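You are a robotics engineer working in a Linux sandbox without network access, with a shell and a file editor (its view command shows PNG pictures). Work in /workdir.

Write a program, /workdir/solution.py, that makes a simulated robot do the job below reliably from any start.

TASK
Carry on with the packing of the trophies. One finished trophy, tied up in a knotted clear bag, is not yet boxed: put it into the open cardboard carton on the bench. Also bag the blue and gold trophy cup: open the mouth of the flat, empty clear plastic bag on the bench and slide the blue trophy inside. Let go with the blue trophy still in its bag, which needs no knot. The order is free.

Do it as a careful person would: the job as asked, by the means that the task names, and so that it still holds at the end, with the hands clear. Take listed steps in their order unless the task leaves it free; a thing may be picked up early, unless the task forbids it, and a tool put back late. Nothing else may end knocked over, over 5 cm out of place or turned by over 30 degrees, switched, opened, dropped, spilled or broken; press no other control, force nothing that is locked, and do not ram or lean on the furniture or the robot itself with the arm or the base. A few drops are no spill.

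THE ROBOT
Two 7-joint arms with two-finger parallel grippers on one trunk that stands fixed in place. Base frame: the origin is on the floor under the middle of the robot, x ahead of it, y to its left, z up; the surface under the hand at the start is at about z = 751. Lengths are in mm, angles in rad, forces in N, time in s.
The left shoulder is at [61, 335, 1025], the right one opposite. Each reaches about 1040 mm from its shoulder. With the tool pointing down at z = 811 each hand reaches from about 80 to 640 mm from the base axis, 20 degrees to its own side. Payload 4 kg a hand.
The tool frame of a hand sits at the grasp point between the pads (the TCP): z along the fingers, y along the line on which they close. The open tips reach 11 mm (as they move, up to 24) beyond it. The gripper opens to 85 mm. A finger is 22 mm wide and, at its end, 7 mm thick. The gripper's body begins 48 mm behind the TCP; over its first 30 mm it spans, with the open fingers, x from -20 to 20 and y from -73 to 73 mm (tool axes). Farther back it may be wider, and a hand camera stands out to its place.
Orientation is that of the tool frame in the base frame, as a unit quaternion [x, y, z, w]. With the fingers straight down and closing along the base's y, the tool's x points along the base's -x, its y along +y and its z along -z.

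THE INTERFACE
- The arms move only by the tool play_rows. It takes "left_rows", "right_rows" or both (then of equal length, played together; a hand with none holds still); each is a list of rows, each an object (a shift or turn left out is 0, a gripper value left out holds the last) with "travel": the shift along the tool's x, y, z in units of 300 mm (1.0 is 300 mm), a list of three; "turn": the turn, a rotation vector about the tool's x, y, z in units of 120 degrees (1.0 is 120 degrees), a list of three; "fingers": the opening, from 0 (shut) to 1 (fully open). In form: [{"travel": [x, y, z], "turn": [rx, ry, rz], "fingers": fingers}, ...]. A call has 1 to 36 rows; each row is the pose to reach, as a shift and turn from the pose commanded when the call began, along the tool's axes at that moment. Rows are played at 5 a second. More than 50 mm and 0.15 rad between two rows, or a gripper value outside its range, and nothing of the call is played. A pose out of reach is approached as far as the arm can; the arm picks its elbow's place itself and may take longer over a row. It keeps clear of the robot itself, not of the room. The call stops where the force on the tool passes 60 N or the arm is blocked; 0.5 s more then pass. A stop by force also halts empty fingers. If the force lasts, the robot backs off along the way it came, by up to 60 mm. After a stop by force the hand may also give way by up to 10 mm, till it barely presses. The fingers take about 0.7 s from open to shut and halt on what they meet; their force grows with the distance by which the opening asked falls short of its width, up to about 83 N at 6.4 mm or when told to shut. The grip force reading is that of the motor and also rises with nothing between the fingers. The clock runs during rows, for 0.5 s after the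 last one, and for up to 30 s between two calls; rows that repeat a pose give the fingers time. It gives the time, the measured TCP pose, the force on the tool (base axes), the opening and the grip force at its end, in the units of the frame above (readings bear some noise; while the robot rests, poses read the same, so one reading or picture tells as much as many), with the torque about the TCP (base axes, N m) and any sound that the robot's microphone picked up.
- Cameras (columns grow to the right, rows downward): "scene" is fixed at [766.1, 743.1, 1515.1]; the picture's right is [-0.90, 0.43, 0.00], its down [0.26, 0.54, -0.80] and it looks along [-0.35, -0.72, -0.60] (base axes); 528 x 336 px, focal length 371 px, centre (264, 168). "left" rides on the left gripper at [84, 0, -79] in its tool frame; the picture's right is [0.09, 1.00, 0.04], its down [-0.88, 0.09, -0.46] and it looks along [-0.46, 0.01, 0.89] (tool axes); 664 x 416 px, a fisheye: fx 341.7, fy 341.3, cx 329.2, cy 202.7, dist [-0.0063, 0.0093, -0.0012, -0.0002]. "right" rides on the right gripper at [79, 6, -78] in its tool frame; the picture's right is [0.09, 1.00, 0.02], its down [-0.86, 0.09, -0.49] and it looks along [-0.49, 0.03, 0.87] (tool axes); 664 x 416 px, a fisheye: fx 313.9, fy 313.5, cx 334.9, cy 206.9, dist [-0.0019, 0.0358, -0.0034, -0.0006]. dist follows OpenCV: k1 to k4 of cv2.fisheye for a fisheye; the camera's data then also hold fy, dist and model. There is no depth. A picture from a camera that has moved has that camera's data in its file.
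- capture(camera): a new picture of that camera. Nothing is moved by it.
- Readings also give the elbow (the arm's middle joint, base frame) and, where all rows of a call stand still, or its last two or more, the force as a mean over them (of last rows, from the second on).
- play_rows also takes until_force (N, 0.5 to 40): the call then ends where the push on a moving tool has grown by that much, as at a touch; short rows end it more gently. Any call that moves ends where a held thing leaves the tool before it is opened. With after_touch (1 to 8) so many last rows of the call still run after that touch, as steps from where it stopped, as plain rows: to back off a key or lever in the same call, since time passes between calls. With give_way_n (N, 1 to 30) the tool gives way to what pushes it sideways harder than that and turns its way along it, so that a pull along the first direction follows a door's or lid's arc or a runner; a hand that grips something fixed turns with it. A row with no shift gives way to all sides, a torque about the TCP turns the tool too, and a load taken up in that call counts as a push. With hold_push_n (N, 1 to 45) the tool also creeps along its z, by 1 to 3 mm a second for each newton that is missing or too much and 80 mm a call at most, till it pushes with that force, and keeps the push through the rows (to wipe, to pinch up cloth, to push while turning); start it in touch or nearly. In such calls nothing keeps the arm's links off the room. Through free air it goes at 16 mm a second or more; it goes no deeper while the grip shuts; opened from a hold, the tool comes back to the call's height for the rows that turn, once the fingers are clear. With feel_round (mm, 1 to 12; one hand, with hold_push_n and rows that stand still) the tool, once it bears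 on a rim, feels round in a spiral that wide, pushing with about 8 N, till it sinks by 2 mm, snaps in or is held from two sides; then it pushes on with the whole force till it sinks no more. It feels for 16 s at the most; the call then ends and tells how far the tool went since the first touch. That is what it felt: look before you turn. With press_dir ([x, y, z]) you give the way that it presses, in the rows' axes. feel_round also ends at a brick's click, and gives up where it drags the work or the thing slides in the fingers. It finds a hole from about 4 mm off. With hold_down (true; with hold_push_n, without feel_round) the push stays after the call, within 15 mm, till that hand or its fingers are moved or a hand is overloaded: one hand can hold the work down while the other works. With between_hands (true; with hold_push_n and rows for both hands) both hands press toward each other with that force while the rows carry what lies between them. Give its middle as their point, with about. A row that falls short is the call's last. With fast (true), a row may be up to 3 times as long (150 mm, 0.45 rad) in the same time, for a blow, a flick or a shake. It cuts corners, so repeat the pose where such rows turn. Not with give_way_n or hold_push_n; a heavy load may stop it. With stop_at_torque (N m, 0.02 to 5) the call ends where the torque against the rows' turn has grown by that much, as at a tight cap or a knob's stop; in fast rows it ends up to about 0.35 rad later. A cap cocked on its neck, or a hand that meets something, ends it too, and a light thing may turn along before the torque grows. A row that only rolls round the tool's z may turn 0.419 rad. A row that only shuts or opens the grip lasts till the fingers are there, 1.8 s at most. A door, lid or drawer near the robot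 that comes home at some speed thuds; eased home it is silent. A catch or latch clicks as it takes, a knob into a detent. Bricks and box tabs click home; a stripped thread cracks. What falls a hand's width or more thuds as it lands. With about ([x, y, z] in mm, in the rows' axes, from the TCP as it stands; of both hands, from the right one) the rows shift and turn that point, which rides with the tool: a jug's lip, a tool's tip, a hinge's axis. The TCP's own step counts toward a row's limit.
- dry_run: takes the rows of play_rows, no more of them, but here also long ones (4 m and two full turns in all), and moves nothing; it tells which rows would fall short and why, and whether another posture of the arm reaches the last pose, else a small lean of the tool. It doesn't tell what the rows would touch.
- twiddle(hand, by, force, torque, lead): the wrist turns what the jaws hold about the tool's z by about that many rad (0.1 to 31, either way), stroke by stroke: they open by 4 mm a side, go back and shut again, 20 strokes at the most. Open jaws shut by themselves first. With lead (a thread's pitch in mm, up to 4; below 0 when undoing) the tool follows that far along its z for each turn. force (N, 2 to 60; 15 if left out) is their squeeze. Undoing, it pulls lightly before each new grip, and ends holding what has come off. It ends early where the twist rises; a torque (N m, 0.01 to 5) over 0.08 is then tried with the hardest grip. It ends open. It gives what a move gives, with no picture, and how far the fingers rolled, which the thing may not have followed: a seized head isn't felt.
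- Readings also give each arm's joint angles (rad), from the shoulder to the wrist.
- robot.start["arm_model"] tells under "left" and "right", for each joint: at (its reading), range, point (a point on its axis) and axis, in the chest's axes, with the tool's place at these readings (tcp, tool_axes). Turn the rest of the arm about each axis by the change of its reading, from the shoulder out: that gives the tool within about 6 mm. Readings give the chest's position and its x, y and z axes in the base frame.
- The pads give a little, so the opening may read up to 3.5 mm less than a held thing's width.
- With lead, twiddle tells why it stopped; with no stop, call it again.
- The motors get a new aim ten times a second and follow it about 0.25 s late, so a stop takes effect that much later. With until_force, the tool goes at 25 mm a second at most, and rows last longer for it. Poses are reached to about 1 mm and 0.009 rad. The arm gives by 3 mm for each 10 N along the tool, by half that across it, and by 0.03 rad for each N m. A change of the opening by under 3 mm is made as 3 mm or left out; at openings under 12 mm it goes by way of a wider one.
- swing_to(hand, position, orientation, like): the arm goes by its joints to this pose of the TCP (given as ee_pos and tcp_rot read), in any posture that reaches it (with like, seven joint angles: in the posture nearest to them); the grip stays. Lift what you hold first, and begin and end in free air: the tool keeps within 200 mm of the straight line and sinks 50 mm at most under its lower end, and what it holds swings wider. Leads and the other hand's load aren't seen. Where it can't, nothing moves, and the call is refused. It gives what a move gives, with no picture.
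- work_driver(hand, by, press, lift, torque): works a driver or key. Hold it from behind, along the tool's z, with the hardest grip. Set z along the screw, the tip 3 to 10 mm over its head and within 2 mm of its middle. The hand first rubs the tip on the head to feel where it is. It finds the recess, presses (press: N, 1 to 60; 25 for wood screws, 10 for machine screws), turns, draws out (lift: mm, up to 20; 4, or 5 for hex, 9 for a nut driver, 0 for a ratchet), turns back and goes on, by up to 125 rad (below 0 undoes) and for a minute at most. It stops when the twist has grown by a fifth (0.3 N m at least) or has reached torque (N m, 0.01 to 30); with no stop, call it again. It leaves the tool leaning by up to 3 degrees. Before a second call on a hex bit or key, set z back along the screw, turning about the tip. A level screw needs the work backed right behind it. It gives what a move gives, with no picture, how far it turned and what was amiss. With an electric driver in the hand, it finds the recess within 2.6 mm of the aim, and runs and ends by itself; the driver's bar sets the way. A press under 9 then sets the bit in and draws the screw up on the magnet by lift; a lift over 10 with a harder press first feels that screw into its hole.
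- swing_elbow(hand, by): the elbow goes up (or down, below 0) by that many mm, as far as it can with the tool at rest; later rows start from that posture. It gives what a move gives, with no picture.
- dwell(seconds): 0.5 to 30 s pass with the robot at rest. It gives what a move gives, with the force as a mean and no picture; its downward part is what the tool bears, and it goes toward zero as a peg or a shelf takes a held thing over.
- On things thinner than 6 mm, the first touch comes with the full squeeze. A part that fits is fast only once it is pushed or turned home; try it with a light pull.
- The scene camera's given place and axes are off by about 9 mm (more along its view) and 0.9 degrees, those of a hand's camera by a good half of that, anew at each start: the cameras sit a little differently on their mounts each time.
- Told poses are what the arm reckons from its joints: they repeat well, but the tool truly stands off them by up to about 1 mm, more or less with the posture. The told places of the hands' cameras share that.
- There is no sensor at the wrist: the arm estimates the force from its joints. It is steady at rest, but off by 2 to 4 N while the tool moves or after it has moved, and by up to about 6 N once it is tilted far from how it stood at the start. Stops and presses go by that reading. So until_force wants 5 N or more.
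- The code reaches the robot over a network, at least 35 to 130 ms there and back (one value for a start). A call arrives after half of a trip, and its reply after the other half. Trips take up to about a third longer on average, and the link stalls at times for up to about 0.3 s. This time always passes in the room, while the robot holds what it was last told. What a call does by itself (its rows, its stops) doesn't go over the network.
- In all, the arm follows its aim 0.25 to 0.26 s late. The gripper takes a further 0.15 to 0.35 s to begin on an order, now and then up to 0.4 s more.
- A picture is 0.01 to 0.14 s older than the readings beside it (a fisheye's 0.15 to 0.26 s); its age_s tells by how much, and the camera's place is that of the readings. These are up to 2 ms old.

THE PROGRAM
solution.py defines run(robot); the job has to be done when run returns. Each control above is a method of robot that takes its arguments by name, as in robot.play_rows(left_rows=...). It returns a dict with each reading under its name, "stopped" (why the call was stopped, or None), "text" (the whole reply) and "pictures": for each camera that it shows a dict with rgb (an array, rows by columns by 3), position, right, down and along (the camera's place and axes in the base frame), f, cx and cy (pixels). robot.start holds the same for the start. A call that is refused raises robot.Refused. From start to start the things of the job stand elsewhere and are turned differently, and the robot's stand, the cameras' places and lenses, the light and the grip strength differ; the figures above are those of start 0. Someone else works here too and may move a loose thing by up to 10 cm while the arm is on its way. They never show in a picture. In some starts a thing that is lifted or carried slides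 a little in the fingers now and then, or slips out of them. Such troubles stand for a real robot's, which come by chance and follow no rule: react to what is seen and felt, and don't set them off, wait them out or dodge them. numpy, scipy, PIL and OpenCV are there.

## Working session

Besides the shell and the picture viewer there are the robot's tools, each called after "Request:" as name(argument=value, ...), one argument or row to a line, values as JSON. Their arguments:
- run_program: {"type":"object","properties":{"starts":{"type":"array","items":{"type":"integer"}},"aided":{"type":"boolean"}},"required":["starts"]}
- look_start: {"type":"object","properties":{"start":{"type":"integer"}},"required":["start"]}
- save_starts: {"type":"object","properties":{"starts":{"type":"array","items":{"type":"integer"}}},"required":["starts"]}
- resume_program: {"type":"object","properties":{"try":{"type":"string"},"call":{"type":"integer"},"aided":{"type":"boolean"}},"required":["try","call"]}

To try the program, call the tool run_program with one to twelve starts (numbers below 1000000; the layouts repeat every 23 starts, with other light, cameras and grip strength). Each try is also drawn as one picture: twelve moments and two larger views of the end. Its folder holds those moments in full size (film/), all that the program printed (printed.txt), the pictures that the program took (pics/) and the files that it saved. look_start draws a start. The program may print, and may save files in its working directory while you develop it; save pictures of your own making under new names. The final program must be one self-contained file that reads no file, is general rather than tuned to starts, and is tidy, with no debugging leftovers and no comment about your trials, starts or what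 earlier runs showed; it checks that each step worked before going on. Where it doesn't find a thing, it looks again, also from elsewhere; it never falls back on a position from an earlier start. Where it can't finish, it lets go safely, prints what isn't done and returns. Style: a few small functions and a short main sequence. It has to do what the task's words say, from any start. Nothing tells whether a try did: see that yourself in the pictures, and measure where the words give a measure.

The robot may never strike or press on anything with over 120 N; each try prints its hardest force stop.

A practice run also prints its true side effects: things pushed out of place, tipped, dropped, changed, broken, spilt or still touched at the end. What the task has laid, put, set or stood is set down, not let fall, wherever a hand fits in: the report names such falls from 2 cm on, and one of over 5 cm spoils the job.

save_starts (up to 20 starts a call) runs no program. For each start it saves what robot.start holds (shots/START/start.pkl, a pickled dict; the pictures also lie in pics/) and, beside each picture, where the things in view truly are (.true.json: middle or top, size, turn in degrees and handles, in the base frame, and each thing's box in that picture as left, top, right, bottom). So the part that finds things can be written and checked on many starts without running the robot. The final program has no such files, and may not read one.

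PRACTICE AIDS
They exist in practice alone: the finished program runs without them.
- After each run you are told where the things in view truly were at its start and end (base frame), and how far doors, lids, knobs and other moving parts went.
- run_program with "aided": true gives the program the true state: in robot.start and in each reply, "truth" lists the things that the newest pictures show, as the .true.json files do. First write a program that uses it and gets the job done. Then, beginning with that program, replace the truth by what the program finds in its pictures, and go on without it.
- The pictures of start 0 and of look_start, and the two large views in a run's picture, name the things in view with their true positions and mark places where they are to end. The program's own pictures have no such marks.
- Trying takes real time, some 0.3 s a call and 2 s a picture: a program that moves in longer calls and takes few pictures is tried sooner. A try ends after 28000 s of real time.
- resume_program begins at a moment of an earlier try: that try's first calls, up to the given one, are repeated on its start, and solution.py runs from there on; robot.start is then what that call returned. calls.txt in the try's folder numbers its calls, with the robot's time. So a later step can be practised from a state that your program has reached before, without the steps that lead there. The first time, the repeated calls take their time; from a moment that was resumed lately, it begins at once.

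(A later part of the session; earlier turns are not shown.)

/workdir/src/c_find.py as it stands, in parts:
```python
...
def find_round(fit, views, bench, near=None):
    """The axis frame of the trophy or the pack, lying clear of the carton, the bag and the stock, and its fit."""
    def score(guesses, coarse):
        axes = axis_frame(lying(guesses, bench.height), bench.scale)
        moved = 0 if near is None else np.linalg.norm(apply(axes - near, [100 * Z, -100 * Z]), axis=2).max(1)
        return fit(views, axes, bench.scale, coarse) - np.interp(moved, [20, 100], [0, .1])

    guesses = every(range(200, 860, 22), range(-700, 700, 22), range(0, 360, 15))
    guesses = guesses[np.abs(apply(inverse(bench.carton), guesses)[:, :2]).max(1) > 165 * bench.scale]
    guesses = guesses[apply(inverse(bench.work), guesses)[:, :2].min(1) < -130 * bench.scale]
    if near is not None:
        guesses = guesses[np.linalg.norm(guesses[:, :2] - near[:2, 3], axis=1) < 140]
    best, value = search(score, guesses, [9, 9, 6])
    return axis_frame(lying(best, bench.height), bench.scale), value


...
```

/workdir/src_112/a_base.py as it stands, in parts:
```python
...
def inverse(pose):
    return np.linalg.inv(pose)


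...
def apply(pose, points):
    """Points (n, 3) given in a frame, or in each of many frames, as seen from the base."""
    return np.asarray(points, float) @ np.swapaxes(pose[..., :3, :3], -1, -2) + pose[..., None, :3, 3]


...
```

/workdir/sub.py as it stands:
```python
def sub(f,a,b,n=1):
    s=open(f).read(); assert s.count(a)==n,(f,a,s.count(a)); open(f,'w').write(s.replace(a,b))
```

```bash
cd /workdir && cat src/d_plan.py src/e_look.py src/f_pack.py
```

```text
# ---------------------------------------------------------------- keeping clear

LEAST_ROOM, AMPLE_ROOM = 8., 30.
DROOP = 38.  # how far a thing that is held from above may swing down in weak fingers


def hand_balls(opening):
    """Balls (x, y, z, radius) in the tool frame that cover the gripper, its cameras and the wrist."""
    gap = opening / 2
    finger = (gap + 3, 14 - .15 * opening, 11), (gap + 7, -12, 14), (.7 * gap + 17, -38, 18), (.3 * gap + 42, -65, 21)
    return np.array([(0, side * y, z, radius) for side in (-1, 1) for y, z, radius in finger] +
                    [(0, 0, -back, 40 + back / 50) for back in range(95, 280, 36)] +
                    [(78, 0, -92, 27), (58, -24, -165, 30), (58, 24, -165, 30)])


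def posed(pose, balls):
    centres = apply(pose, balls[:, :3])
    return np.concatenate([centres, balls[:, 3:] + 0 * centres[..., :1]], -1)


def round_balls(axis, scale):
    """Balls that cover the trophy or the pack at an axis frame."""
    profile = (-95, 43), (-50, 47), (-10, 45), (30, 37), (70, 26), (98, 20)
    return posed(axis, scale * np.array([(4, 0, along, radius) for along, radius in profile]))


def arm_balls(arm, joints, opening):
    """The tool's poses and the balls that cover the whole arm, for many postures."""
    tool, points, axes = arm.forward(joints)
    shoulder, elbow, wrist = np.swapaxes(points[:, 1::2], 0, 1)
    centres = [*np.linspace(shoulder, elbow, 5)[1:], *np.linspace(elbow, wrist, 9)[1:-1],
               wrist - 18 * axes[:, 5], wrist + 18 * axes[:, 5]]
    links = np.insert(np.stack(centres, 1), 3, [55, 55, 55, 68, 60, 54, 48, 44, 44, 44, 48, 42, 42], axis=2)
    return tool, np.concatenate([links, posed(tool, hand_balls(opening))], 1)


def obstacles(bench):
    """Boxes, as pose and half size: the robot's mast and columns, the shelf's zone and the carton's panels."""
    yield shift(-30, 0, 1000), (24, 24, 900)
    for side in (-1, 1):
        yield shift(60, 330 * side, 800), (48, 48, 160)
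    yield bench.work @ shift(bench.scale * np.array([415, 0, 700])), bench.scale * np.array([300, 900, 190])
    for corners in carton_panels():
        first, second, _, last = apply(bench.carton, corners * bench.scale)
        pose, sides = shift((second + last) / 2), np.array([second - first, last - first])
        pose[:3, :3] = unit(np.vstack([sides, np.cross(*sides)])).T
        yield pose, (*np.linalg.norm(sides, axis=1) / 2, 2)


class Space:
    """The room that one arm has, with the thing that it holds, among the other things."""

    def __init__(self, rig, bench, hand, opening=None, handling=None, droops=(0, DROOP)):
        self.rig, self.bench, self.hand, self.arm, self.droops = rig, bench, hand, rig.arms[hand], droops
        self.opening = rig.opening(hand) if opening is None else opening
        self.boxes = [(inverse(pose), half) for pose, half in obstacles(bench)]
        other, = set(HANDS) - {hand}
        things = [axis for name, axis in bench.lying.items() if name not in (handling, 'bag')]
        if rig.held[other] is not None:
            things.append(rig.pose(other) @ rig.held[other])
        _, (balls,) = arm_balls(rig.arms[other], rig.joints(other)[None], rig.opening(other))
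        self.things = round_balls(np.reshape(things, (-1, 4, 4)), bench.scale).reshape(-1, 4)
        self.balls = np.vstack([balls, self.things])

    def room(self, joints, held=None):
        """For many postures: the least gap to anything, and the height of the lowest part over the bench."""
        tool, balls = arm_balls(self.arm, joints, self.opening)
        gaps = [6 * ((balls[..., 2] - balls[..., 3]).min(1) - self.bench.height)]
        if held is not None:
            balls = np.hstack([balls, *(round_balls(tool @ turn(Y, -droop) @ held, self.bench.scale) for droop in self.droops)])
        centres, radii = balls[..., :3].reshape(-1, 3), balls[..., 3]
        nearest = (cdist(centres, self.balls[:, :3]) - self.balls[:, 3]).min(1, initial=np.inf)
        for into_box, half in self.boxes:
            outside = np.maximum(np.abs(apply(into_box, centres)) - half, 0)
            nearest = np.minimum(nearest, np.sqrt(np.einsum('ij,ij->i', outside, outside)))
        gaps.append((nearest.reshape(radii.shape) - radii).min(1))
        return np.minimum(*gaps), (balls[..., 2] - radii).min(1) - self.bench.height

    def trace(self, way, held=None, joints=None):
        """The gaps along many ways (a list of stacks of poses), below zero where out of reach, and the last postures."""
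        joints, gaps = self.arm.upright(way[0])[0] if joints is None else joints, []
        for pose in [way[0]] + [pose for a, b in zip(way, way[1:]) for pose in between(a, b, steps(a, b, 40, .2))]:
            joints, short = self.arm.follow(joints, pose)
            gaps.append(np.minimum(self.room(joints, held)[0], AMPLE_ROOM) - 5 * np.maximum(short - .5, 0))
        return np.array(gaps), joints

    def route(self, goal):
        """Postures that lead clear of everything from where the arm is to the upright posture for a pose."""
        now, ((end,), (short,)) = self.rig.joints(self.hand), self.arm.upright(goal[None])
        held = self.rig.held[self.hand]
        end_gaps, end_heights = self.room(np.array([now, end]), held)
        floor = min(*end_heights, 140 * self.bench.scale) - 2 * AMPLE_ROOM

        def postures(detours):
            return np.linspace(now, end, 4) + np.pad(detours.reshape(-1, 2, 7), ((0, 0), (1, 1), (0, 0)))

        def gaps(detours):
            stops = postures(detours)
            joints = np.linspace(stops[:, :-1], stops[:, 1:], 12, endpoint=False, axis=2).reshape(-1, 7)
            gap, height = self.room(joints, held)
            beyond = np.abs(np.clip(stops, *self.arm.limits) - stops)[:, 1:-1].sum((1, 2))
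            return np.minimum(gap, height - floor).reshape(len(detours), -1) - 1000 * beyond[:, None]

        def score(detours, _):
            lack = np.maximum(1.5 * AMPLE_ROOM - gaps(detours), 0)
            return -np.sqrt((lack ** 2).sum(1)) - 10 * np.linalg.norm(detours, axis=1)

        if short < 3 and gaps(np.zeros((1, 14))).min() >= min(1.5 * AMPLE_ROOM, end_gaps.min() - 1):
            return [end]
        best, _ = search(score, RANDOM.normal(0, .3, (400, 14)), [.15] * 14, keep=8, rounds=6)
        if short >= 3 or gaps(best[None]).min() < min(LEAST_ROOM, end_gaps[0] - 1):
            raise Setback(f'the {self.hand} arm has no clear way')
        return postures(best)[0, 1:]


def choose(gaps, awkwardness, choices, spread, least=LEAST_ROOM):
    """The choice that keeps clear best without being awkward, or None if none keeps clear."""
    def score(rows, _):
        gap = gaps(rows)
        return gap.min(0) + gap.mean(0) + 3 * np.minimum(gap.min(0) - 2 * LEAST_ROOM, 0) - (awkwardness(rows) ** 2).sum(1)

    for _ in range(3):
        best, _ = search(score, choices, spread, keep=24, rounds=8)
        choices, room = np.tile(best, (24, 1)), gaps(best[None]).min()
        if not -AMPLE_ROOM < room < 2 * LEAST_ROOM:
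            break
    note('choice', best.round(), gaps(best[None])[:, 0].round())
    return best if room > least else None


def travel(rig, bench, hand, goal):
    for joints in Space(rig, bench, hand).route(goal):
        rig.swing(hand, joints)


def park(rig, bench, hand):
    side = 1 if hand == 'left' else -1
    travel(rig, bench, hand, leaning([330, 520 * side, bench.overhead - 20], 180 + 70 * side, 0, 0))


# ---------------------------------------------------------------- looking

# For the left and the right hand: x, y, the camera's side, and toward where and how far the tool leans.
STATIONS = (((360, 220, 180, 0, 0), (360, -220, 180, 0, 0)), ((430, 300, 270, 0, 15), (390, -250, 170, -10, 30)),
            ((480, 90, 310, 310, 65), (390, -420, 90, 0, 30)), ((480, 150, 0, 0, 28), (380, -540, 15, 15, 65)))
HIGHEST = 1245.  # the wrist cannot point the tool down from any higher
LEAST_FIT = {'pack': .5, 'trophy': .28, 'bag': .35, 'carton': .15}
LEAST_CLOSE_FIT = {'pack': .5, 'trophy': .28, 'bag': .25}
LEAST_FIT_AT_HAND = {'pack': .35, 'trophy': .05}
FITS = {'pack': pack_fit, 'trophy': trophy_fit}


def locate(name, views, bench, near=None):
    if name == 'bag':
        return find_bag(views, bench.height, bench.scale, near)
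    return find_round(FITS[name], views, bench, near)


def find(name, views, bench, near=None):
    """Note where the pack, the trophy or the bag lies, or forget it; tell whether the views show it."""
    frame, fit = locate(name, views, bench, near)
    note('find', name, round(fit, 2), place(frame).round() if near is None else difference(near, frame)[0].round())
    if near is not None: keep('near_' + name, views, bench, near, frame)  # DEBUG
    bench.lying.pop(name, None)
    if fit > (LEAST_FIT if near is None else LEAST_CLOSE_FIT)[name]:
        bench.lying[name] = frame if near is None or steps(near, frame, 8, .06) > 1 else near
    return name in bench.lying


def look_again(rig, bench, hand, name):
    """Where a thing lies now, as one hand sees it."""
    if not find(name, rig.look(hand), bench, bench.lying[name]):
        raise Setback(f'the {name} is no longer where it was')
    return bench.lying[name]


def station_poses(rig, station, height, aside=0):
    return {hand: [leaning([x, y + aside, height], *angles)] for hand, (x, y, *angles) in zip(HANDS, station)
            if hand not in rig.trails}


def tour(rig, height, aside, order=1):
    """The views by the left and by the right hand from all stations; a hand that holds something stays put."""
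    views = []
    for station in STATIONS[::order]:
        rig.try_move(station_poses(rig, station, height, aside), opening=0.)
        views.append(rig.look(*HANDS))
    return zip(*views[::order])


def spot(name, left, right, bench):
    """Look for a thing in the views of a tour, first in those that face its usual part of the bench."""
    groups = {'bag': (left[0], left[3], right[1]), 'pack': left[:2], 'trophy': (left[0], left[2], right[0])}
    return any(find(name, views, bench) for views in (groups.pop(name), *groups.values()))


def survey(rig):
    """Measure the bench and find the things on it."""
    first = [View(picture, camera, rig) for camera, picture in rig.state['pictures'].items()]
    overhead = min(HIGHEST, *(rig.pose(hand)[2, 3] + 30 for hand in HANDS))
    rig.try_move(station_poses(rig, STATIONS[0], overhead), opening=0.)
    for hand in HANDS:
        rig.untwist(hand)
    for aside, order in (0, 1), (30, -1), (-30, 1):
        (left, right), scene = tour(rig, overhead, aside, order), rig.look('scene')
        calibrate(rig, [*first, *left, *right, *scene])
        height = bench_height([view for view in first if view.camera in HANDS] + [*left, *right])
        carton, scale, fit = find_carton([left[2], *right[1:], *scene], height, height / BENCH_HEIGHT)
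        note('carton', round(fit, 2), place(carton).round(1), round(scale, 3))
        bench = SimpleNamespace(height=height, scale=scale, overhead=overhead, aside=30, carton=carton, lying={},
                                put_away=set(), empty_squeeze=rig.squeeze('left'))
        if fit > LEAST_FIT['carton'] and spot('bag', left, right, bench):
            bench.work = bench.lying['bag']
            for name in FITS:
                spot(name, left, right, bench)
            return bench
    raise Setback('the carton or the bag is not to be seen')


def seek(rig, bench, *names):
    """Make sure that these things' places are known; tour the bench again for those that are not."""
    if all(name in bench.lying for name in names):
        return
    bench.aside *= -1
    for hand, (pose,) in station_poses(rig, STATIONS[0], bench.overhead).items():
        travel(rig, bench, hand, pose)
    left, right = tour(rig, bench.overhead, bench.aside)
    for name in names:
        if name not in bench.lying and not spot(name, left, right, bench):
            raise Setback(f'the {name} is not to be seen on the bench')


# ---------------------------------------------------------------- taking and setting down

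LEAST_WIDTH = {'pack': 42., 'trophy': 12.}  # in a good grip from above


def try_grip(rig, bench, hand, name, way_to, wary, least, opening):
    """Go along the way to a thing, looking again at both stops on it, and grip it; tell whether that worked."""
    before = bench.lying[name]
    rig.grip(hand, opening)
    travel(rig, bench, hand, way_to(before)[0])
    thing = look_again(rig, bench, hand, name)
    if steps(before, thing, 30, .25) > 1:
        return False
    above, close, grip = way_to(thing)
    rig.move(hand, close, pace=25)
    fit, = FITS[name](rig.look(hand), thing[None], bench.scale, .4)
    note('close', name, round(fit, 2))
    if fit > LEAST_FIT_AT_HAND[name] or not wary:
        if rig.try_move({hand: [grip]}, pace=10, until_force=8) and rig.grip(hand, 0, 3) > least:
            note('held', rig.opening(hand), rig.state[hand + '_finger_force'])
            del bench.lying[name]
            rig.held[hand], rig.trails[hand] = inverse(rig.pose(hand)) @ thing, [rig.pose(hand)]
            return True
        note('grip failed', rig.state['stopped'], rig.opening(hand))
        rig.grip(hand, opening)
    rig.move(hand, close, above, pace=25)
    return False


def take(rig, bench, hand, name, plan, way, widths):
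    """Plan a grip on a thing and take it, anew if it was moved or missed; return the plan's choice."""
    for wary in True, True, False, False:
        choice = plan(rig, bench)
        if choice is None:
            raise Setback(f'the {name} lies where the {hand} hand cannot take it')
        if try_grip(rig, bench, hand, name, lambda thing: way(thing, bench.scale, choice), wary, *widths):
            return choice
    raise Setback(f'the grip on the {name} failed')


def release(rig, hand, clear):
    rig.grip(hand, min(max(rig.opening(hand) + 12, 28), FULL_OPENING))
    rig.held[hand] = None
    rig.trails.pop(hand, None)
    if not rig.try_move({hand: [clear]}, pace=15):
        rig.move(hand, clear, pace=15, until_force=10)


def let_go(rig, bench, hand):
    """Take whatever a hand still holds back the way it came, set it down and lift the hand off the bench."""
    trail = rig.trails.get(hand)
    if trail and (rig.opening(hand) > EMPTY or hand == 'left' and holds_film(rig, bench)):
        rig.retrace(hand)
        spot = trail[0] if len(trail) <= 3 else shift((trail[0] - rig.pose(hand))[2, 3] * Z) @ rig.pose(hand)
        rig.try_move({hand: [shift(2 * Z) @ spot]}, pace=10, until_force=8)
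        release(rig, hand, rig.pose(hand) @ shift(-60 * Z))
    rig.held[hand] = None
    rig.trails.pop(hand, None)
    rig.try_move({hand: [shift(max(bench.height + 150 - rig.pose(hand)[2, 3], 0) * Z) @ rig.pose(hand)]})


def top_grip(scale):
    """The tool's pose in a round thing's axis frame for a grip from above on its slim end.

    The fingertips come right down to the bench, since the pack is widest just above it.
    """
    return shift(19.5 - 20 * scale, 0, 60 * scale) @ turn(Y, -87) @ turn(Z, 180)


def descent(thing, scale, _=None):
    """The way down to a grip from above; it begins leaning, so that the camera sees the whole thing."""
    grip = thing @ top_grip(scale)
    return [shift(140 * Z) @ grip @ shift(18 * X) @ turn(Y, 27), shift(80 * Z) @ grip @ turn(Y, 6), grip]


def ascent(arm, grip):
    """The way up from a grip; it leads to where the arm is neither stretched nor folded."""
    inward = (arm.shoulder - place(grip)) * [1, 1, 0]
    return [shift(60 * Z) @ grip, shift(220 * Z + (inward - 450 * unit(inward)) / 2) @ grip]


def taking_gaps(space, things):
    """The gaps on the way down to round things and up again, for a stack of axis frames."""
    way = descent(things, space.bench.scale)
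    return space.trace(way + ascent(space.arm, way[-1]))[0]


def within_reach(rig, bench, hand, name):
    things = shift(0, [-15, 15], 0) @ bench.lying[name]
    return taking_gaps(Space(rig, bench, hand, FULL_OPENING, name), things).min() > LEAST_ROOM


def carry_over(rig, bench, hand, goal):
    """Lift a thing that is held from above and bring the hand to a pose."""
    rig.move(hand, *ascent(rig.arms[hand], rig.pose(hand)), pace=20)
    travel(rig, bench, hand, goal)
    if rig.opening(hand) < 10:
        raise Setback(f'the {hand} hand has lost what it held')


def set_down(rig, bench, hand, way):
    """Lower a held thing till it lies, levelling it if it droops, and let go."""
    above, low, laid = way
    rig.move(hand, low, pace=25, until_force=10)
    rig.move(hand, shift(45 * Z) @ laid, pace=12, until_force=14)
    rig.try_move({hand: [laid]}, pace=4, until_force=6)
    note('laid', round((place(rig.pose(hand) @ rig.held[hand])[2] - bench.height) / bench.scale), rig.force(hand), rig.opening(hand))
    release(rig, hand, low)
    rig.move(hand, above, pace=30)


def relay(rig, bench, name):
    """Move the pack or the trophy to the free place before the bag, where the right hand can take it well."""
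    aside, yaw = (70, -90) if name == 'pack' else (-60, 85)

    def laying(choices):
        frame = bench.work @ shift(-283 * bench.scale, aside + choices.T[0], 0) @ turn(Z, yaw + choices.T[1])
        laid = axis_frame(frame, bench.scale) @ top_grip(bench.scale)
        return [ascent(rig.arms[hand], laid)[1], shift(150 * Z) @ laid, laid]

    def plan(*_):
        mover, taker = (Space(rig, bench, each, FULL_OPENING, name) for each in (hand, 'right'))

        def gaps(choices):
            way, held = laying(choices), inverse(top_grip(bench.scale))
            return np.vstack([mover.trace(way, held)[0], taking_gaps(taker, shift(25 * Y) @ way[-1] @ held)])

        if within_reach(rig, bench, hand, name):
            return choose(gaps, lambda rows: rows / [20, 8], every([-50, 0, 50], [0]), [10, 5])

    for hand in HANDS:
        let_go(rig, bench, hand)
        park(rig, bench, hand)
    for hand in HANDS[::1 if name == 'pack' else -1]:
        if plan() is not None:
            break
    way = laying(take(rig, bench, hand, name, plan, descent, (LEAST_WIDTH[name] * bench.scale, FULL_OPENING)))
    laid = way[-1] @ rig.held[hand]
    carry_over(rig, bench, hand, way[0])
    set_down(rig, bench, hand, way)
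    bench.lying[name] = laid
    park(rig, bench, hand)


# ---------------------------------------------------------------- boxing the pack

PACK_WIDTH = 51.5  # where it is gripped


def boxing_way(rig, bench, choices):
    """For rows of choices: the way from above the carton down into the gap along its middle."""
    yaw, roll, pitch, along, spare, up, back, aside, lean = choices.T
    pack = bench.carton @ shift(along, 0, 33 * bench.scale + spare) @ pointing(0 * Z, yaw, pitch + 5) @ turn(Z, roll)
    laid = pack @ shift(10 * bench.scale * Z) @ top_grip(bench.scale)
    out = unit((place(bench.carton) - rig.arms['right'].shoulder) * [1, 1, 0])
    offset = np.stack([365 * bench.scale + up, back, aside], -1) @ [Z, -out, np.cross(out, Z)]
    return [shift(offset) @ turn(np.cross(out, Z), lean, place(laid)) @ laid, shift(110 * Z) @ laid, laid]


def plan_boxing(rig, bench):
    space, held = Space(rig, bench, 'right', 70, 'pack'), inverse(top_grip(bench.scale))

    def awkwardness(choices):
        yaw, lean = choices[:, 0], np.degrees(np.arccos(-boxing_way(rig, bench, choices)[0][:, 2, 2]))
        return np.column_stack([(yaw - 180 * np.round(yaw / 180)) / 4, (yaw - 180) / 90, np.maximum(lean - 46, 0) / 2,
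                                choices[:, 1:] / [15, 3, 10, 4, 25, 100, 60, 25]])

    choices = every([0, 180], range(-45, 46, 15), [0], [0], [0], [0], [0, 60, 120], [0], [0, 15, 30])
    if within_reach(rig, bench, 'right', 'pack'):
        return choose(lambda rows: space.trace(boxing_way(rig, bench, rows), held)[0], awkwardness, choices,
                      [3, 7, 2, 5, 3, 15, 20, 20, 6], least=0)


def follow_carton(rig, bench, choice):
    """Look at the carton from above it, and go along if it has been moved."""
    views = rig.look('right', 'scene')
    carton, _, fit = find_carton(views, bench.height, bench.scale, bench.carton)
    note('carton again', round(fit, 2), difference(bench.carton, carton)[0].round())
    keep('above', rig, bench, views)
    if fit > LEAST_FIT['carton'] and steps(bench.carton, carton, 18, .1) > 1:
        bench.carton = carton
        way = boxing_way(rig, bench, choice[None])
        if Space(rig, bench, 'right').trace(way, rig.held['right'])[0].min() < 0:
            raise Setback('the carton was moved')
        travel(rig, bench, 'right', way[0][0])


def allow_for_slide(rig, bench, way):
    """The way, set back as far as the tapered pack has slid out of the fingers and the hand has room."""
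    slid = 2.5 * max(PACK_WIDTH * bench.scale - rig.opening('right'), 0)
    ways = [pose @ shift(np.linspace(-slid, 0, 8), 0, 0) for pose in way]
    gaps = Space(rig, bench, 'right').trace(ways)[0].min(0)
    note('slid', round(slid), gaps.round())
    return [poses[np.argmax(gaps >= min(LEAST_ROOM / 2, gaps[-1]))] for poses in ways]


def gap_is_filled(rig, bench):
    """Whether the middle of the carton shows the glints of a pack rather than plain card."""
    view, = rig.look('right')
    keep('boxed', rig, bench, [view])
    middle = plane(bench.carton @ shift(45 * bench.scale * Z), 70 * bench.scale, 12 * bench.scale, 3)
    note('glints', round(np.nanmean(view.at(np.abs(view.light - blur(view.light, 3)), middle)), 3))
    return np.nanmean(view.at(np.abs(view.light - blur(view.light, 3)), middle)) > .05


def box_pack(rig, bench):
    seek(rig, bench, 'pack')
    park(rig, bench, 'left')
    if plan_boxing(rig, bench) is None:
        relay(rig, bench, 'pack')
    choice = take(rig, bench, 'right', 'pack', plan_boxing, descent, (LEAST_WIDTH['pack'] * bench.scale, FULL_OPENING))
    carry_over(rig, bench, 'right', boxing_way(rig, bench, choice)[0])
    follow_carton(rig, bench, choice)
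    set_down(rig, bench, 'right', allow_for_slide(rig, bench, boxing_way(rig, bench, choice)))
    bench.put_away.add('pack')
    if not gap_is_filled(rig, bench):
        raise Setback('the pack is not to be seen in the carton')
```

```bash
cd /workdir && cat src/g_bag.py src/h_main.py; cat mk.py; cat dbg.py; cat e0.py; cat sub.py; cat lg.sh
```

```text
# ---------------------------------------------------------------- bagging the trophy

TROPHY_LENGTH = 227.
RIM_OPENING = 24.


def rim_grip(scale, choices):
    """The tool's pose in the trophy's axis frame for a grip on the upper wall of its cup, with the camera to one side."""
    side, roll = choices.T[:2]
    return turn(Z, roll) @ shift(28 * scale, 0, -113 * scale) @ turn(Y, -5) @ turn(Z, 90 * side) @ shift(8 * Z)


def rim_way(trophy, scale, choices):
    grip, back = rim_grip(scale, choices), shift(-choices.T[3] / 2, 0, 0)
    return [back @ trophy @ shift(45, 0, -50) @ turn(Y, -10) @ grip, trophy @ grip @ shift(-54 * Z), trophy @ grip]


PINCHING = leaning(24 * Z, 90, 0, 0)  # the left tool over a spot of the bag, closing along the bag's length


class Mouth:
    """Poses at the bag's mouth; depth is how far the trophy's foot has passed the left fingertips."""
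    STAGES = np.array([  # depth, the trophy's pitch and its axis' drop under the fingertips, their advance and height
        (-75, 41, 15, 45, 85), (-25, 41, 13, 45, 85), (-5, 38, 25, 45, 85), (40, 21, 32, 45, 90),
        (110, 9, 50, 50, 104), (160, 6, 54, 62, 106), (200, 6, 57, 70, 107), (235, 6, 64, 76, 112)])
    OUT, IN, STEP = *STAGES[[0, -1], 0], 5

    def __init__(self, rig, bench):
        self.scale, self.arm = bench.scale, rig.arms['left']
        self.lip = bench.lying['bag'] @ shift(-BAG_LENGTH * bench.scale / 2, 0, 0)

    def stage(self, depth):
        return [np.interp(depth, self.STAGES[:, 0], column) for column in self.STAGES.T[1:]]

    def over(self, advance, height, aside=0):
        """The left tool over the lip; it leans out where that is too far off for an upright hand."""
        poses = self.lip @ shift(advance, aside, height * self.scale) @ turn(Y, -np.arange(0, 25, .5)) @ PINCHING
        return poses[np.argmax(self.arm.upright(shift(8 * X) @ poses)[1] < 1)]

    def holding(self, depth):
        """The left tool; it sways from side to side at each step, which walks the lip over the trophy's ribs."""
        sway = self.scale * np.interp(depth, [80, 110, 200, 225], [0, 20, 20, 0]) * np.cos(np.pi * depth / self.STEP)
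        advance, height = self.stage(depth)[2:]
        return self.over(advance, height - abs(sway) / 6, sway)

    def feeding(self, depth, choices):
        """The trophy's axis frame: its foot presses the lower lip down and dives in under the upper one."""
        pitch, drop, advance, height = self.stage(depth)
        middle = self.scale * np.array([-drop, 0, depth - TROPHY_LENGTH / 2])
        skew = choices.T[2] * np.interp(depth, [110, 235], [1, .4])
        return self.lip @ pointing([advance, -5, height * self.scale], skew, pitch) @ shift(middle)


def carrying_way(rig, grip, mouth, choices):
    """The tool's way up from the grip and along the front of the bench, its wrist circling the shoulder."""
    side, _, _, back, first_swing, first_yaw, second_yaw, out, first_up, up, aside = choices.T
    foot = shift(*rig.arms['right'].shoulder[:2], mouth.lip[2, 3])
    stops = ((first_swing - 8, first_yaw + 90, 11, first_up + 195), (38, second_yaw + 85, 11, up + 195),
             (80, 52, 24, up + 310))
    turning = mouth.lip @ shift(-90, 110 + aside, 70) @ pointing(0 * Z, 18, 46) @ shift(-TROPHY_LENGTH * mouth.scale / 2 * Z)
    return [shift(-back, 30, np.maximum(70, 1.3 * first_up)) @ grip] + [
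        foot @ turn(Z, swing) @ shift(330 + out, 0, height) @ pointing(0 * Z, yaw - swing, pitch) @ shift(310 * Z) @ turn(Z, 90 * side)
        for swing, yaw, pitch, height in stops] + [turning @ rim_grip(mouth.scale, choices)]


def plan_bagging(rig, bench):
    mouth, inside, outside = Mouth(rig, bench), *(Space(rig, bench, 'right', RIM_OPENING, 'trophy', [0]) for _ in range(2))
    holding = mouth.holding(mouth.OUT)
    _, (left,) = arm_balls(rig.arms['left'], rig.arms['left'].upright(holding[None])[0], 0)
    inside.balls = np.vstack([inside.things, left[:-len(hand_balls(0))] + [0, 0, 0, LEAST_ROOM]])
    outside.balls = np.vstack([inside.things, left, posed(holding, every([-50, 0, 50], [0], [55], [45]))])

    def gaps(choices):
        grip, way = rim_grip(bench.scale, choices), rim_way(bench.lying['trophy'], bench.scale, choices)
        feeding = [mouth.feeding(depth, choices) @ grip for depth in mouth.STAGES[:, 0]]
        carrying = carrying_way(rig, way[-1], mouth, choices)
        picked, joints = outside.trace(way)
        carried, joints = outside.trace(carrying, inverse(grip), joints)
        return np.vstack([picked, carried, inside.trace(carrying[-1:] + feeding, None, joints)[0]])

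    choices = every([1, -1], [-25, 0], [0], [0, 40], [-15, 0], [0, 20], [0, 15], [0], [0, 130], [0], [0, -70])
    return choose(gaps, lambda rows: (rows - np.eye(11)[0]) / [.7, 15, 2.5, 40, 15, 15, 15, 30, 60, 40, 50], choices,
                  [0, 6, 2, 15, 6, 6, 6, 12, 20, 20, 20])


def look_at_mouth(rig, bench):
    """The frame at the edge of the bag's mouth, as the left hand sees it between its open fingers."""
    rig.grip('left', FULL_OPENING)
    for _ in range(2):
        before = bench.lying['bag']
        travel(rig, bench, 'left', Mouth(rig, bench).lip @ leaning([20, 15, 165], 90, 0, 0))
        view, = rig.look('left')
        if not find('bag', [view], bench, before):
            raise Setback('the bag is no longer where it was')
        if steps(before, bench.lying['bag'], 25, .15) == 1:
            break
    return front_edge(view, bench.lying['bag'], bench.scale)


def holds_film(rig, bench):
    """Whether the left fingers hold the bag; a hard squeezed film shows only in their force."""
    pinching = 'left' in rig.trails and rig.held['left'] is None
    return pinching and (rig.opening('left') > EMPTY or rig.squeeze('left') > bench.empty_squeeze + 8)


def pinch(rig, bench, spot, spread):
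    """Draw the left fingertips together on the film, pressing so firmly that the lower sheet stays on the bench."""
    tool = spot @ PINCHING
    rig.move('left', shift(26 * Z) @ tool, pace=30, opening=spread)
    rig.move('left', shift(3 * Z) @ tool)
    rig.grip('left', spread, 4, hold_push_n=10)
    rig.grip('left', 8, 1)
    o = rig.opening('left'), rig.squeeze('left')  # DEBUG
    rig.grip('left', 0, 1)  # the fingers bite hard only from a narrow gap
    rig.trails['left'] = [shift(8 * Z) @ tool]
    rig.try_move({'left': [shift(30 * Z) @ tool]}, pace=12)
    note('pinch', round(spread), place(inverse(Mouth(rig, bench).lip) @ spot)[:2].round(), o, rig.opening('left'), rig.squeeze('left'))


def open_mouth(rig, bench):
    """Pinch up a fold across the upper sheet, which leaves the mouth its full width, and lift it."""
    for spread in 41, 38, 41:
        pinch(rig, bench, look_at_mouth(rig, bench) @ shift((spread / 2 + 7) * bench.scale * X), spread * bench.scale)
        lifted = rig.try_move({'left': [Mouth(rig, bench).holding(Mouth.OUT)]}, pace=12)
        keep('mouth', rig.look('left'))
        if lifted and holds_film(rig, bench):
            return
        note('mouth not open', lifted, rig.opening('left'))
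        let_go(rig, bench, 'left')
    raise Setback('the mouth of the bag did not open')


def measure_held(rig, bench):
    """Note how the trophy sits in the right hand, as the cameras show it."""
    views, tool, held = rig.look(*HANDS), rig.pose('right'), rig.held['right']
    play = np.array([3, 1, 8, 1.2, 5])

    def slid(guesses):
        return shift(guesses[..., :3]) @ turn(X, guesses[..., 3]) @ turn(Y, guesses[..., 4]) @ held

    def score(guesses, coarse):
        return trophy_fit(views, tool @ slid(guesses), bench.scale, coarse / 2) - ((guesses / play) ** 2).sum(1) / 200

    best, fit = search(score, every([0], [0], range(-6, 19, 6), [0], range(-12, 13, 3)), play / 2, keep=12)
    note('in hand', best.round(1), round(fit, 2), 'foot', apply(slid(best) - held, [113 * bench.scale * Z]).round())
    keep('held', views, tool, held, slid(best))
    rig.held['right'] = slid(best)


def depth_reached(rig, mouth, choice):
    trophy = place(rig.pose('right') @ rig.held['right'])
    return min(range(mouth.OUT, mouth.IN + 1, mouth.STEP),
               key=lambda depth: np.linalg.norm(place(mouth.feeding(depth, choice)) - trophy))


def feed(rig, mouth, choice, by, force=17):
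    """Move the trophy in or out while the left hand draws the lip along; tell whether it went freely."""
    now, grip = depth_reached(rig, mouth, choice), inverse(rig.held['right'])
    goal = np.clip(now + by, mouth.OUT, mouth.IN)
    depths = np.linspace(now, goal, abs(goal - now) // mouth.STEP + 1)
    return rig.try_move({'left': [mouth.holding(depth) for depth in depths],
                         'right': [mouth.feeding(depth, choice) @ grip for depth in depths]}, pace=25, until_force=force)


def ribs_are_veiled(rig, bench):
    """Whether film covers the lower ribs of the held trophy, as it does only inside the bag."""
    (view,), axis = rig.look('right'), rig.pose('right') @ rig.held['right']
    angle, radius, along = every(range(0, 360, 6), range(30, 48, 3), range(-72, -20, 5)).T
    points = place(axis @ turn(Z, angle) @ shift(radius * bench.scale, 0, along * bench.scale))
    bare = np.nanmean(view.at(view.gold, points[points[:, 2] < axis[2, 3]]))
    note('bare', round(bare, 3))
    return bare < .06


def slide_in(rig, bench, mouth, choice):
    """Slide the trophy in by short strokes, easing off where the lip snags; tell whether it is to stay there.

    A trophy that has missed the mouth is drawn out again, unless its ribs have hooked the film.
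    """
    measure_held(rig, bench)
    keep('ready', rig, bench, choice, mouth)
    for _ in range(10):
        if depth_reached(rig, mouth, choice) == mouth.IN or not holds_film(rig, bench):
            break
        if not feed(rig, mouth, choice, 55):
            note('feed False')
            feed(rig, mouth, choice, -20, force=8)
        note('feed', depth_reached(rig, mouth, choice), *[(rig.opening(h), rig.force(h).round().tolist()) for h in HANDS])
    keep('feed', rig.look(*HANDS), rig.pose('left'), rig.pose('right'))
    if not ribs_are_veiled(rig, bench):
        if any(feed(rig, mouth, choice, mouth.OUT - mouth.IN, pull) for pull in (8, 11, 14)):
            return False
        feed(rig, mouth, choice, mouth.IN - mouth.OUT)
    return True


def leave_in_bag(rig, bench, mouth, choice):
    """Lay the trophy down, take both hands away and see that no part of its cup shows outside the film."""
    rig.try_move({'right': [shift(-11 * bench.scale * Z) @ rig.pose('right')]}, pace=3, until_force=5)
    trophy, clear = rig.pose('right') @ rig.held['right'], mouth.feeding(0, choice) @ inverse(rig.held['right'])
    release(rig, 'right', shift(-100 * trophy[:3, 2]) @ rig.pose('right'))
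    rig.move('right', clear, pace=30)
    rig.try_move({'left': [mouth.over(66, 85)]}, pace=12, until_force=6)
    release(rig, 'left', mouth.over(66, 190))
    view, = rig.look('left')
    bare = np.nanmean(view.at(view.blue, plane(mouth.lip @ shift(20, 0, 40), 130, 60, 3)))
    note('end bare', round(bare, 3))
    keep('end', [view], trophy)
    if bare > .035:
        raise Setback('the trophy sticks out of its bag')


def bag_trophy(rig, bench):
    seek(rig, bench, 'trophy', 'bag')
    park(rig, bench, 'right')
    if plan_bagging(rig, bench) is None:
        relay(rig, bench, 'trophy')
    if not holds_film(rig, bench):
        keep('state', rig, bench)
        open_mouth(rig, bench)
    choice, mouth = take(rig, bench, 'right', 'trophy', plan_bagging, rim_way, (2, RIM_OPENING)), Mouth(rig, bench)
    rig.move('right', *carrying_way(rig, rig.pose('right'), mouth, choice), pace=30)
    rig.move('right', mouth.feeding(mouth.OUT, choice) @ inverse(rig.held['right']), pace=20)
    trails = {hand: list(trail) for hand, trail in rig.trails.items()}
    if slide_in(rig, bench, mouth, choice):
        bench.put_away.add('trophy')
        return leave_in_bag(rig, bench, mouth, choice)
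    rig.trails = trails
    for hand in HANDS[::-1]:
        let_go(rig, bench, hand)
    raise Setback('the trophy did not slide into the bag')


# ---------------------------------------------------------------- the job

def attempt(rig, step, *arguments):
    """Run a step and tell whether it worked."""
    try:
        step(rig, *arguments)
    except (Setback, rig.robot.Refused) as trouble:
        print('Setback:', trouble)
        note('SETBACK', trouble, rig.state['time'])
        return False
    return True


def recover(rig, bench, keep_mouth):
    """Free the hands and park them; the left one may keep holding the bag's mouth open."""
    hands = ['right'] if keep_mouth and holds_film(rig, bench) else HANDS[::-1]
    for step, hand in itertools.product((let_go, park), hands):
        attempt(rig, step, bench, hand)


def put_away(rig, bench, name, step):
    """Try a step several times, but not again once its thing has been let go where it belongs."""
    for keep_mouth in True, False, True, False:
        if attempt(rig, step, bench):
            return True
        recover(rig, bench, keep_mouth and name not in bench.put_away)
        if name in bench.put_away:
            break
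    return False


def run(robot):
    rig = Rig(robot)
    try:
        bench = survey(rig)
    except (Setback, robot.Refused) as trouble:
        print('Not done: the pack is not boxed and the trophy is not bagged;', trouble)
        return
    if not put_away(rig, bench, 'pack', box_pack):
        print('Not done: the pack is not boxed')
    if not put_away(rig, bench, 'trophy', bag_trophy):
        print('Not done: the trophy is not bagged')
# mk.py main.py [run state]  -> solution.py
import sys,glob,base64,re
s=''.join(open(f).read() for f in sorted(glob.glob('src/*.py')))+open('dbg.py').read()
if len(sys.argv)>2:
    d=open('dev.py').read(); s+=d[d.index('def revive'):d.index('def load')]
    s+=f"SAVED={base64.b64encode(open(f'runs/{sys.argv[2]}/{sys.argv[3]}.pkl','rb').read())!r}\n"
    s+="def resumed(robot):\n    import base64\n    rig,*rest=revive(pickle.loads(base64.b64decode(SAVED))); rig.robot=Spy(robot); [vars(m).setdefault('arm',rig.arms['left']) for m in rest if isinstance(m,Mouth)]; vars(rest[0]).setdefault('empty_squeeze',75); vars(rest[0]).setdefault('put_away',set()); rig.state=robot.dwell(seconds=.5); return (rig,*rest)\n"
open('solution.py','w').write(s+open(sys.argv[1]).read())

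import time, pickle, copy
np.set_printoptions(precision=2, suppress=True, linewidth=200)
T0 = time.time()
KEPT = []
def note(*a):
    with open('log.txt', 'a') as f: print(round(time.time() - T0), *a, file=f)
def plain(x):
    if isinstance(x, View): return ('View', {k: v for k, v in vars(x).items() if k in ('camera', 'mounts', 'told', 'focal', 'centre', 'angles', 'radii', 'rgb', 'usable')})
    if isinstance(x, Rig): return ('Rig', dict(state={k: v for k, v in x.state.items() if k != 'pictures'}, mounts=x.mounts, held=x.held, trails=x.trails, arms={h: vars(a) for h, a in x.arms.items()}))
    if isinstance(x, Mouth): return ('Mouth', dict(lip=x.lip, scale=x.scale))
    if isinstance(x, (list, tuple)): return [plain(y) for y in x]
    return x
def keep(name, *a):
    KEPT.append(name)
    pickle.dump(plain(a), open(f'{name}{KEPT.count(name)}.pkl', 'wb'))
    if isinstance(a[0], Rig): note('kept', name, KEPT.count(name), 'at call', a[0].robot.n)
class Spy:
    def __init__(s, robot): s.r, s.start, s.Refused, s.n = robot, robot.start, robot.Refused, 0
    def __getattr__(s, name):
        def call(**k):
            s.n += 1; out = getattr(s.r, name)(**k)
            if out.get('stopped'): note('STOP call', s.n, name, out['stopped'][11:75], out['left_ft_force'], out['right_ft_force'])
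            return out
        return call
_init = Rig.__init__
Rig.__init__ = lambda self, robot: _init(self, Spy(robot))
_play = Rig.play
def play(self, paths, *a, **k):
    miss = _play(self, paths, *a, **k)
    if 1 < miss < np.inf: note('SHORT call', self.robot.n, miss, {h: (len(p), self.joints(h).round(2).tolist(), self.force(h).round().tolist()) for h, p in paths.items()}, ' '.join(l for l in self.state['text'].split('\n') if not l.startswith(('time:','left_','right_','chest')))[:300])
    return miss
Rig.play = play
def sub(f,a,b,n=1):
    s=open(f).read(); assert s.count(a)==n,(f,a,s.count(a)); open(f,'w').write(s.replace(a,b))
for d in runs/$1*; do echo "== $d"; grep -v -E "kept|^[0-9]+ choice" $d/log.txt | grep -E "${2:-.}" | cut -d' ' -f2- | sed 's/  */ /g; s/\. / /g; s/\.\]/]/g; s/\.0\b//g; s/\[ /[/g' | cut -c1-${3:-130} | tr '\n' ';'; echo; done
```

```bash
cd /workdir && python - <<'E'
from sub import sub
sub('src/c_find.py',"""    guesses = guesses[apply(inverse(bench.work), guesses)[:, :2].min(1) < -130 * bench.scale]
""","""    ahead, aside, _ = apply(inverse(bench.work), guesses).T / bench.scale
    guesses = guesses[(np.minimum(ahead, aside) < -130) & (ahead + .8 * aside < 70)]
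""")
E
python mk.py e0.py; cat t68.py | head -40; timeout 560 python t68.py | tail -30
```

```text
from dev import *
import multiprocessing as mp
def one(s):
    rig,views,tr=dataset(s); left,right=views[3:11:2],views[4:11:2]; k=tr['k']; h=tr['zv']
    bench=SimpleNamespace(height=h,scale=k,carton=lying(np.array(tr['carton']),h),lying={})
    spot('bag',left,right,bench); bench.work=bench.lying['bag']; out=[s]
    for n in FITS:
        spot(n,left,right,bench); out+=[round(np.linalg.norm(place(bench.lying[n])[:2]-tr[n][:2])), round(apply(inverse(bench.work),[tr[n]])[0]@[1,.8,0]/k)]
    def other(fit,at): return lambda v,axes,sc,co: fit(v,axes,sc,co)-(np.linalg.norm(place(axes)[:,:2]-at[:2],axis=1)<220)
    for n in FITS: out.append(round(max(find_round(other(FITS[n],tr[n]),g,bench)[1] for g in ((left[0],left[3],right[1]),left[:2],(left[0],left[2],right[0]))),2))
    return ' '.join(map(str,out))
with mp.Pool(4) as p: print(*p.map(one,ALL),sep=' | ')
23 6 -118 2 -446 0.35 0.19 | 24 7 -100 2 -485 0.34 0.18 | 25 9 -104 1 -485 0.32 0.19 | 26 6 -95 0 -484 0.25 0.15 | 27 6 -82 2 -487 0.37 0.19 | 28 10 -113 2 -483 0.38 0.15 | 29 8 -83 1 -486 0.26 0.19 | 30 9 -115 2 -484 0.23 0.18 | 31 10 -101 1 -483 0.27 0.18 | 32 6 -78 2 -447 0.39 0.19 | 33 10 -94 1 -483 0.31 0.17 | 34 6 -114 1 -484 0.32 0.19 | 35 8 -111 0 -484 0.45 0.17 | 36 8 -104 1 -485 0.31 0.18 | 37 7 -85 1 -488 0.25 0.18 | 38 9 -78 1 -484 0.39 0.18 | 39 8 -91 1 -484 0.35 0.24 | 40 5 -95 1 -486 0.3 0.24 | 41 10 -97 1 -446 0.31 0.2 | 42 7 -92 1 -449 0.25 0.2 | 43 7 -106 1 -489 0.5 0.18 | 44 8 -102 1 -450 0.27 0.18 | 45 8 -118 1 -484 0.28 0.23
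```

```bash
cd /workdir && grep -h "pinch" runs/1*/log.txt runs/09*/log.txt runs/089*/log.txt -H | cut -c1-140 | sed 's/runs\///; s/\/log.txt//' | tail -75; ls runs/114_start37; grep -E "kept" runs/114_start37/log.txt
```

```text
107_start130:273 pinch 46 [29. -4.] (1.2, 5.3) 1.2 4.2
108_start106:166 pinch 46 [28. -4.] (6.3, 1.4) 1.3 69.2
108_start127:175 pinch 40 [24. -4.] (6.3, 1.6) 1.1 81.0
108_start130:188 pinch 46 [31. -4.] (7.2, 4.1) 1.5 48.8
108_start24:177 pinch 46 [28. -6.] (7.5, 1.7) 0.8 28.6
108_start25:168 pinch 46 [28. -4.] (6.5, 1.4) 1.5 53.6
108_start33:161 pinch 47 [28. -4.] (7.9, 1.6) 1.4 14.6
108_start42:166 pinch 46 [27. -6.] (8.0, 0.0) 0.6 42.4
108_start99:200 pinch 47 [29. -5.] (8.4, 3.1) 0.0 12.5
108_start99:259 pinch 43 [47. -4.] (6.4, 0.9) 1.5 72.6
112_start99:145 pinch 47 [29. -4.] (8.0, 5.2) 1.5 47.3
113_start29:499 pinch 45 [27. -5.] (5.2, 1.3) 1.6 57.6
113_start37:448 pinch 46 [27. -5.] (5.9, 1.8) 1.7 31.8
113_start38:479 pinch 46 [28. -6.] (8.5, 0.1) 1.5 22.1
113_start41:468 pinch 40 [23. -6.] (7.4, 1.9) 1.2 61.4
114_start29:596 pinch 45 [27. -6.] (6.4, 1.1) 1.6 50.4
114_start37:540 pinch 46 [28. -5.] (7.6, 3.6) 0.0 10.2
114_start37:591 pinch 43 [55. -5.] (7.3, 0.7) 1.1 22.9
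114_start37:1946 pinch 46 [61. -0.] (7.3, 0.2) 1.7 22.6
114_start37:4248 pinch 46 [27. -0.] (2.5, 0.1) 0.0 26.0
114_start37:4292 pinch 43 [17.  0.] (8.1, 1.7) 0.0 7.6
114_start37:4328 pinch 46 [25.  0.] (7.6, 1.8) 0.0 8.9
114_start38:517 pinch 46 [28. -5.] (7.8, 2.0) 1.5 28.3
091_start129:349 pinch 39 [24. -5.] (0.8, 61.6) 0.8 61.7
091_start25:432 pinch 39 [24. -6.] (0.8, 13.5) 0.0 49.1
091_start25:474 pinch 43 [ 37. -10.] (1.5, 61.1) 1.5 60.4
091_start25:1976 pinch 39 [ 7. -0.] (0.0, 47.5) 0.0 47.5
091_start25:2023 pinch 43 [-6. 23.] (1.5, 60.4) 1.1 60.9
091_start25:3789 pinch 39 [24. 26.] (1.5, 4.8) 1.5 60.9
091_start32:451 pinch 35 [20. -4.] (1.5, 39.2) 1.5 39.4
089_start116:605 pinch 40 [26. -4.] (1.5, 6.0) 1.5 39.8
089_start121:540 pinch 39 [26. -6.] (1.6, 17.1) 1.6 17.0
089_start125:534 pinch 40 [25. -4.] (1.1, 1.9) 0.8 28.1
089_start127:490 pinch 34 [21. -5.] (1.5, 0.4) 0.7 95.8
089_start129:860 pinch 39 [25. -5.] (0.8, 61.6) 0.8 61.5
089_start130:441 pinch 39 [26. -5.] (0.0, 0.1) 0.0 55.0
089_start130:502 pinch 43 [39. -3.] (1.5, 68.6) 1.5 68.5
089_start133:409 pinch 35 [22. -4.] (1.5, 47.8) 1.5 48.1
089_start136:571 pinch 40 [26. -4.] (1.1, 9.5) 0.9 42.7
above1.pkl
boxed1.pkl
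calls.txt
feed1.pkl
feed2.pkl
film
film.png
held1.pkl
held2.pkl
log.txt
mouth1.pkl
mouth2.pkl
mouth3.pkl
mouth4.pkl
mouth5.pkl
mouth6.pkl
near_bag1.pkl
near_bag10.pkl
near_bag2.pkl
near_bag3.pkl
near_bag4.pkl
near_bag5.pkl
near_bag6.pkl
near_bag7.pkl
near_bag8.pkl
near_bag9.pkl
near_pack1.pkl
near_pack2.pkl
near_trophy1.pkl
near_trophy2.pkl
near_trophy3.pkl
pics
printed.txt
ready1.pkl
ready2.pkl
solution.py
state1.pkl
state2.pkl
state3.pkl
263 kept above 1 at call 89
429 kept boxed 1 at call 98
453 kept state 1 at call 104
1332 kept ready 1 at call 214
1876 kept state 2 at call 278
2233 kept ready 2 at call 318
4187 kept state 3 at call 387
```

```bash
cd /workdir && cat pv.py; cat p4.py; grep -n -E "find bag|pinch|mouth|bare|SETBACK" runs/114_start37/log.txt | head -20; python pv.py 2>&1 | tail -1
```

```text
from dev import *
# pv.py scale cols crop(0/1) run:name:cam ...
if os.path.exists("v/s.png"): os.remove("v/s.png")
ims=[]
for a in sys.argv[4:]:
    r,names,cam=a.split(':')
    for d in sorted(glob.glob('runs/'+r+'*')):
      for n in names.split(','):
        for f in sorted(glob.glob(f'{d}/{n}.pkl'),key=lambda f:(len(f),f)):
            x=load(d[5:],os.path.basename(f)[:-4]); vs=[y for y in x if isinstance(y,list) and isinstance(y[0],View)][0]
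            for v in vs:
                if v.camera[0] in cam:
                    im=(v.rgb[30:350,150:510] if int(sys.argv[3]) else v.rgb).copy(); cv2.putText(im,d.split('start')[1]+' '+os.path.basename(f)[:-4],(5,24),0,.8,(255,0,0),2); ims.append(im)
sheet(ims,int(sys.argv[2]),'v/s.png',float(sys.argv[1]))

def run(robot):
    rig,bench=resumed(robot); attempt(rig,bag_trophy,bench)
2:42 find bag 0.75 [659.  95. 855.]
10:116 SETBACK injected pack slip 73.5
26:482 find bag 0.85 [2. 1. 0.]
28:540 pinch 46 [28. -5.] (7.6, 3.6) 0.0 10.2
29:548 mouth not open True 0.0
30:553 find bag 0.68 [-15.   8.   0.]
31:591 pinch 43 [55. -5.] (7.3, 0.7) 1.1 22.9
36:790 SETBACK injected trophy slip 3 2.8 321.5
53:1603 bare 0.214
54:1766 SETBACK the trophy did not slide into the bag 565.0
58:1899 find bag 0.46 [123. -51.   0.]
59:1904 find bag 0.54 [-128.  -14.    0.]
60:1946 pinch 46 [61. -0.] (7.3, 0.2) 1.7 22.6
73:2952 bare 0.34
75:4058 SETBACK the trophy did not slide into the bag 881.2
79:4218 find bag 0.49 [-43.  -3.   0.]
80:4223 find bag 0.46 [ 5. -1.  0.]
82:4248 pinch 46 [27. -0.] (2.5, 0.1) 0.0 26.0
83:4254 mouth not open True 0.0
84:4263 find bag 0.52 [77.  1.  0.]
IndexError: list index out of range
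```

```bash
cd /workdir && python pv.py 0.7 4 1 '114_start37:near_bag1,mouth1,near_bag2,mouth2:l' '108_start99:near_bag1,mouth1,near_bag2,mouth2:l' '089_start130:near_bag1,mouth1,near_bag2,mouth2:l' '091_start25:near_bag1,mouth1,near_bag2,mouth2:l'
```

```text
(no output)
```

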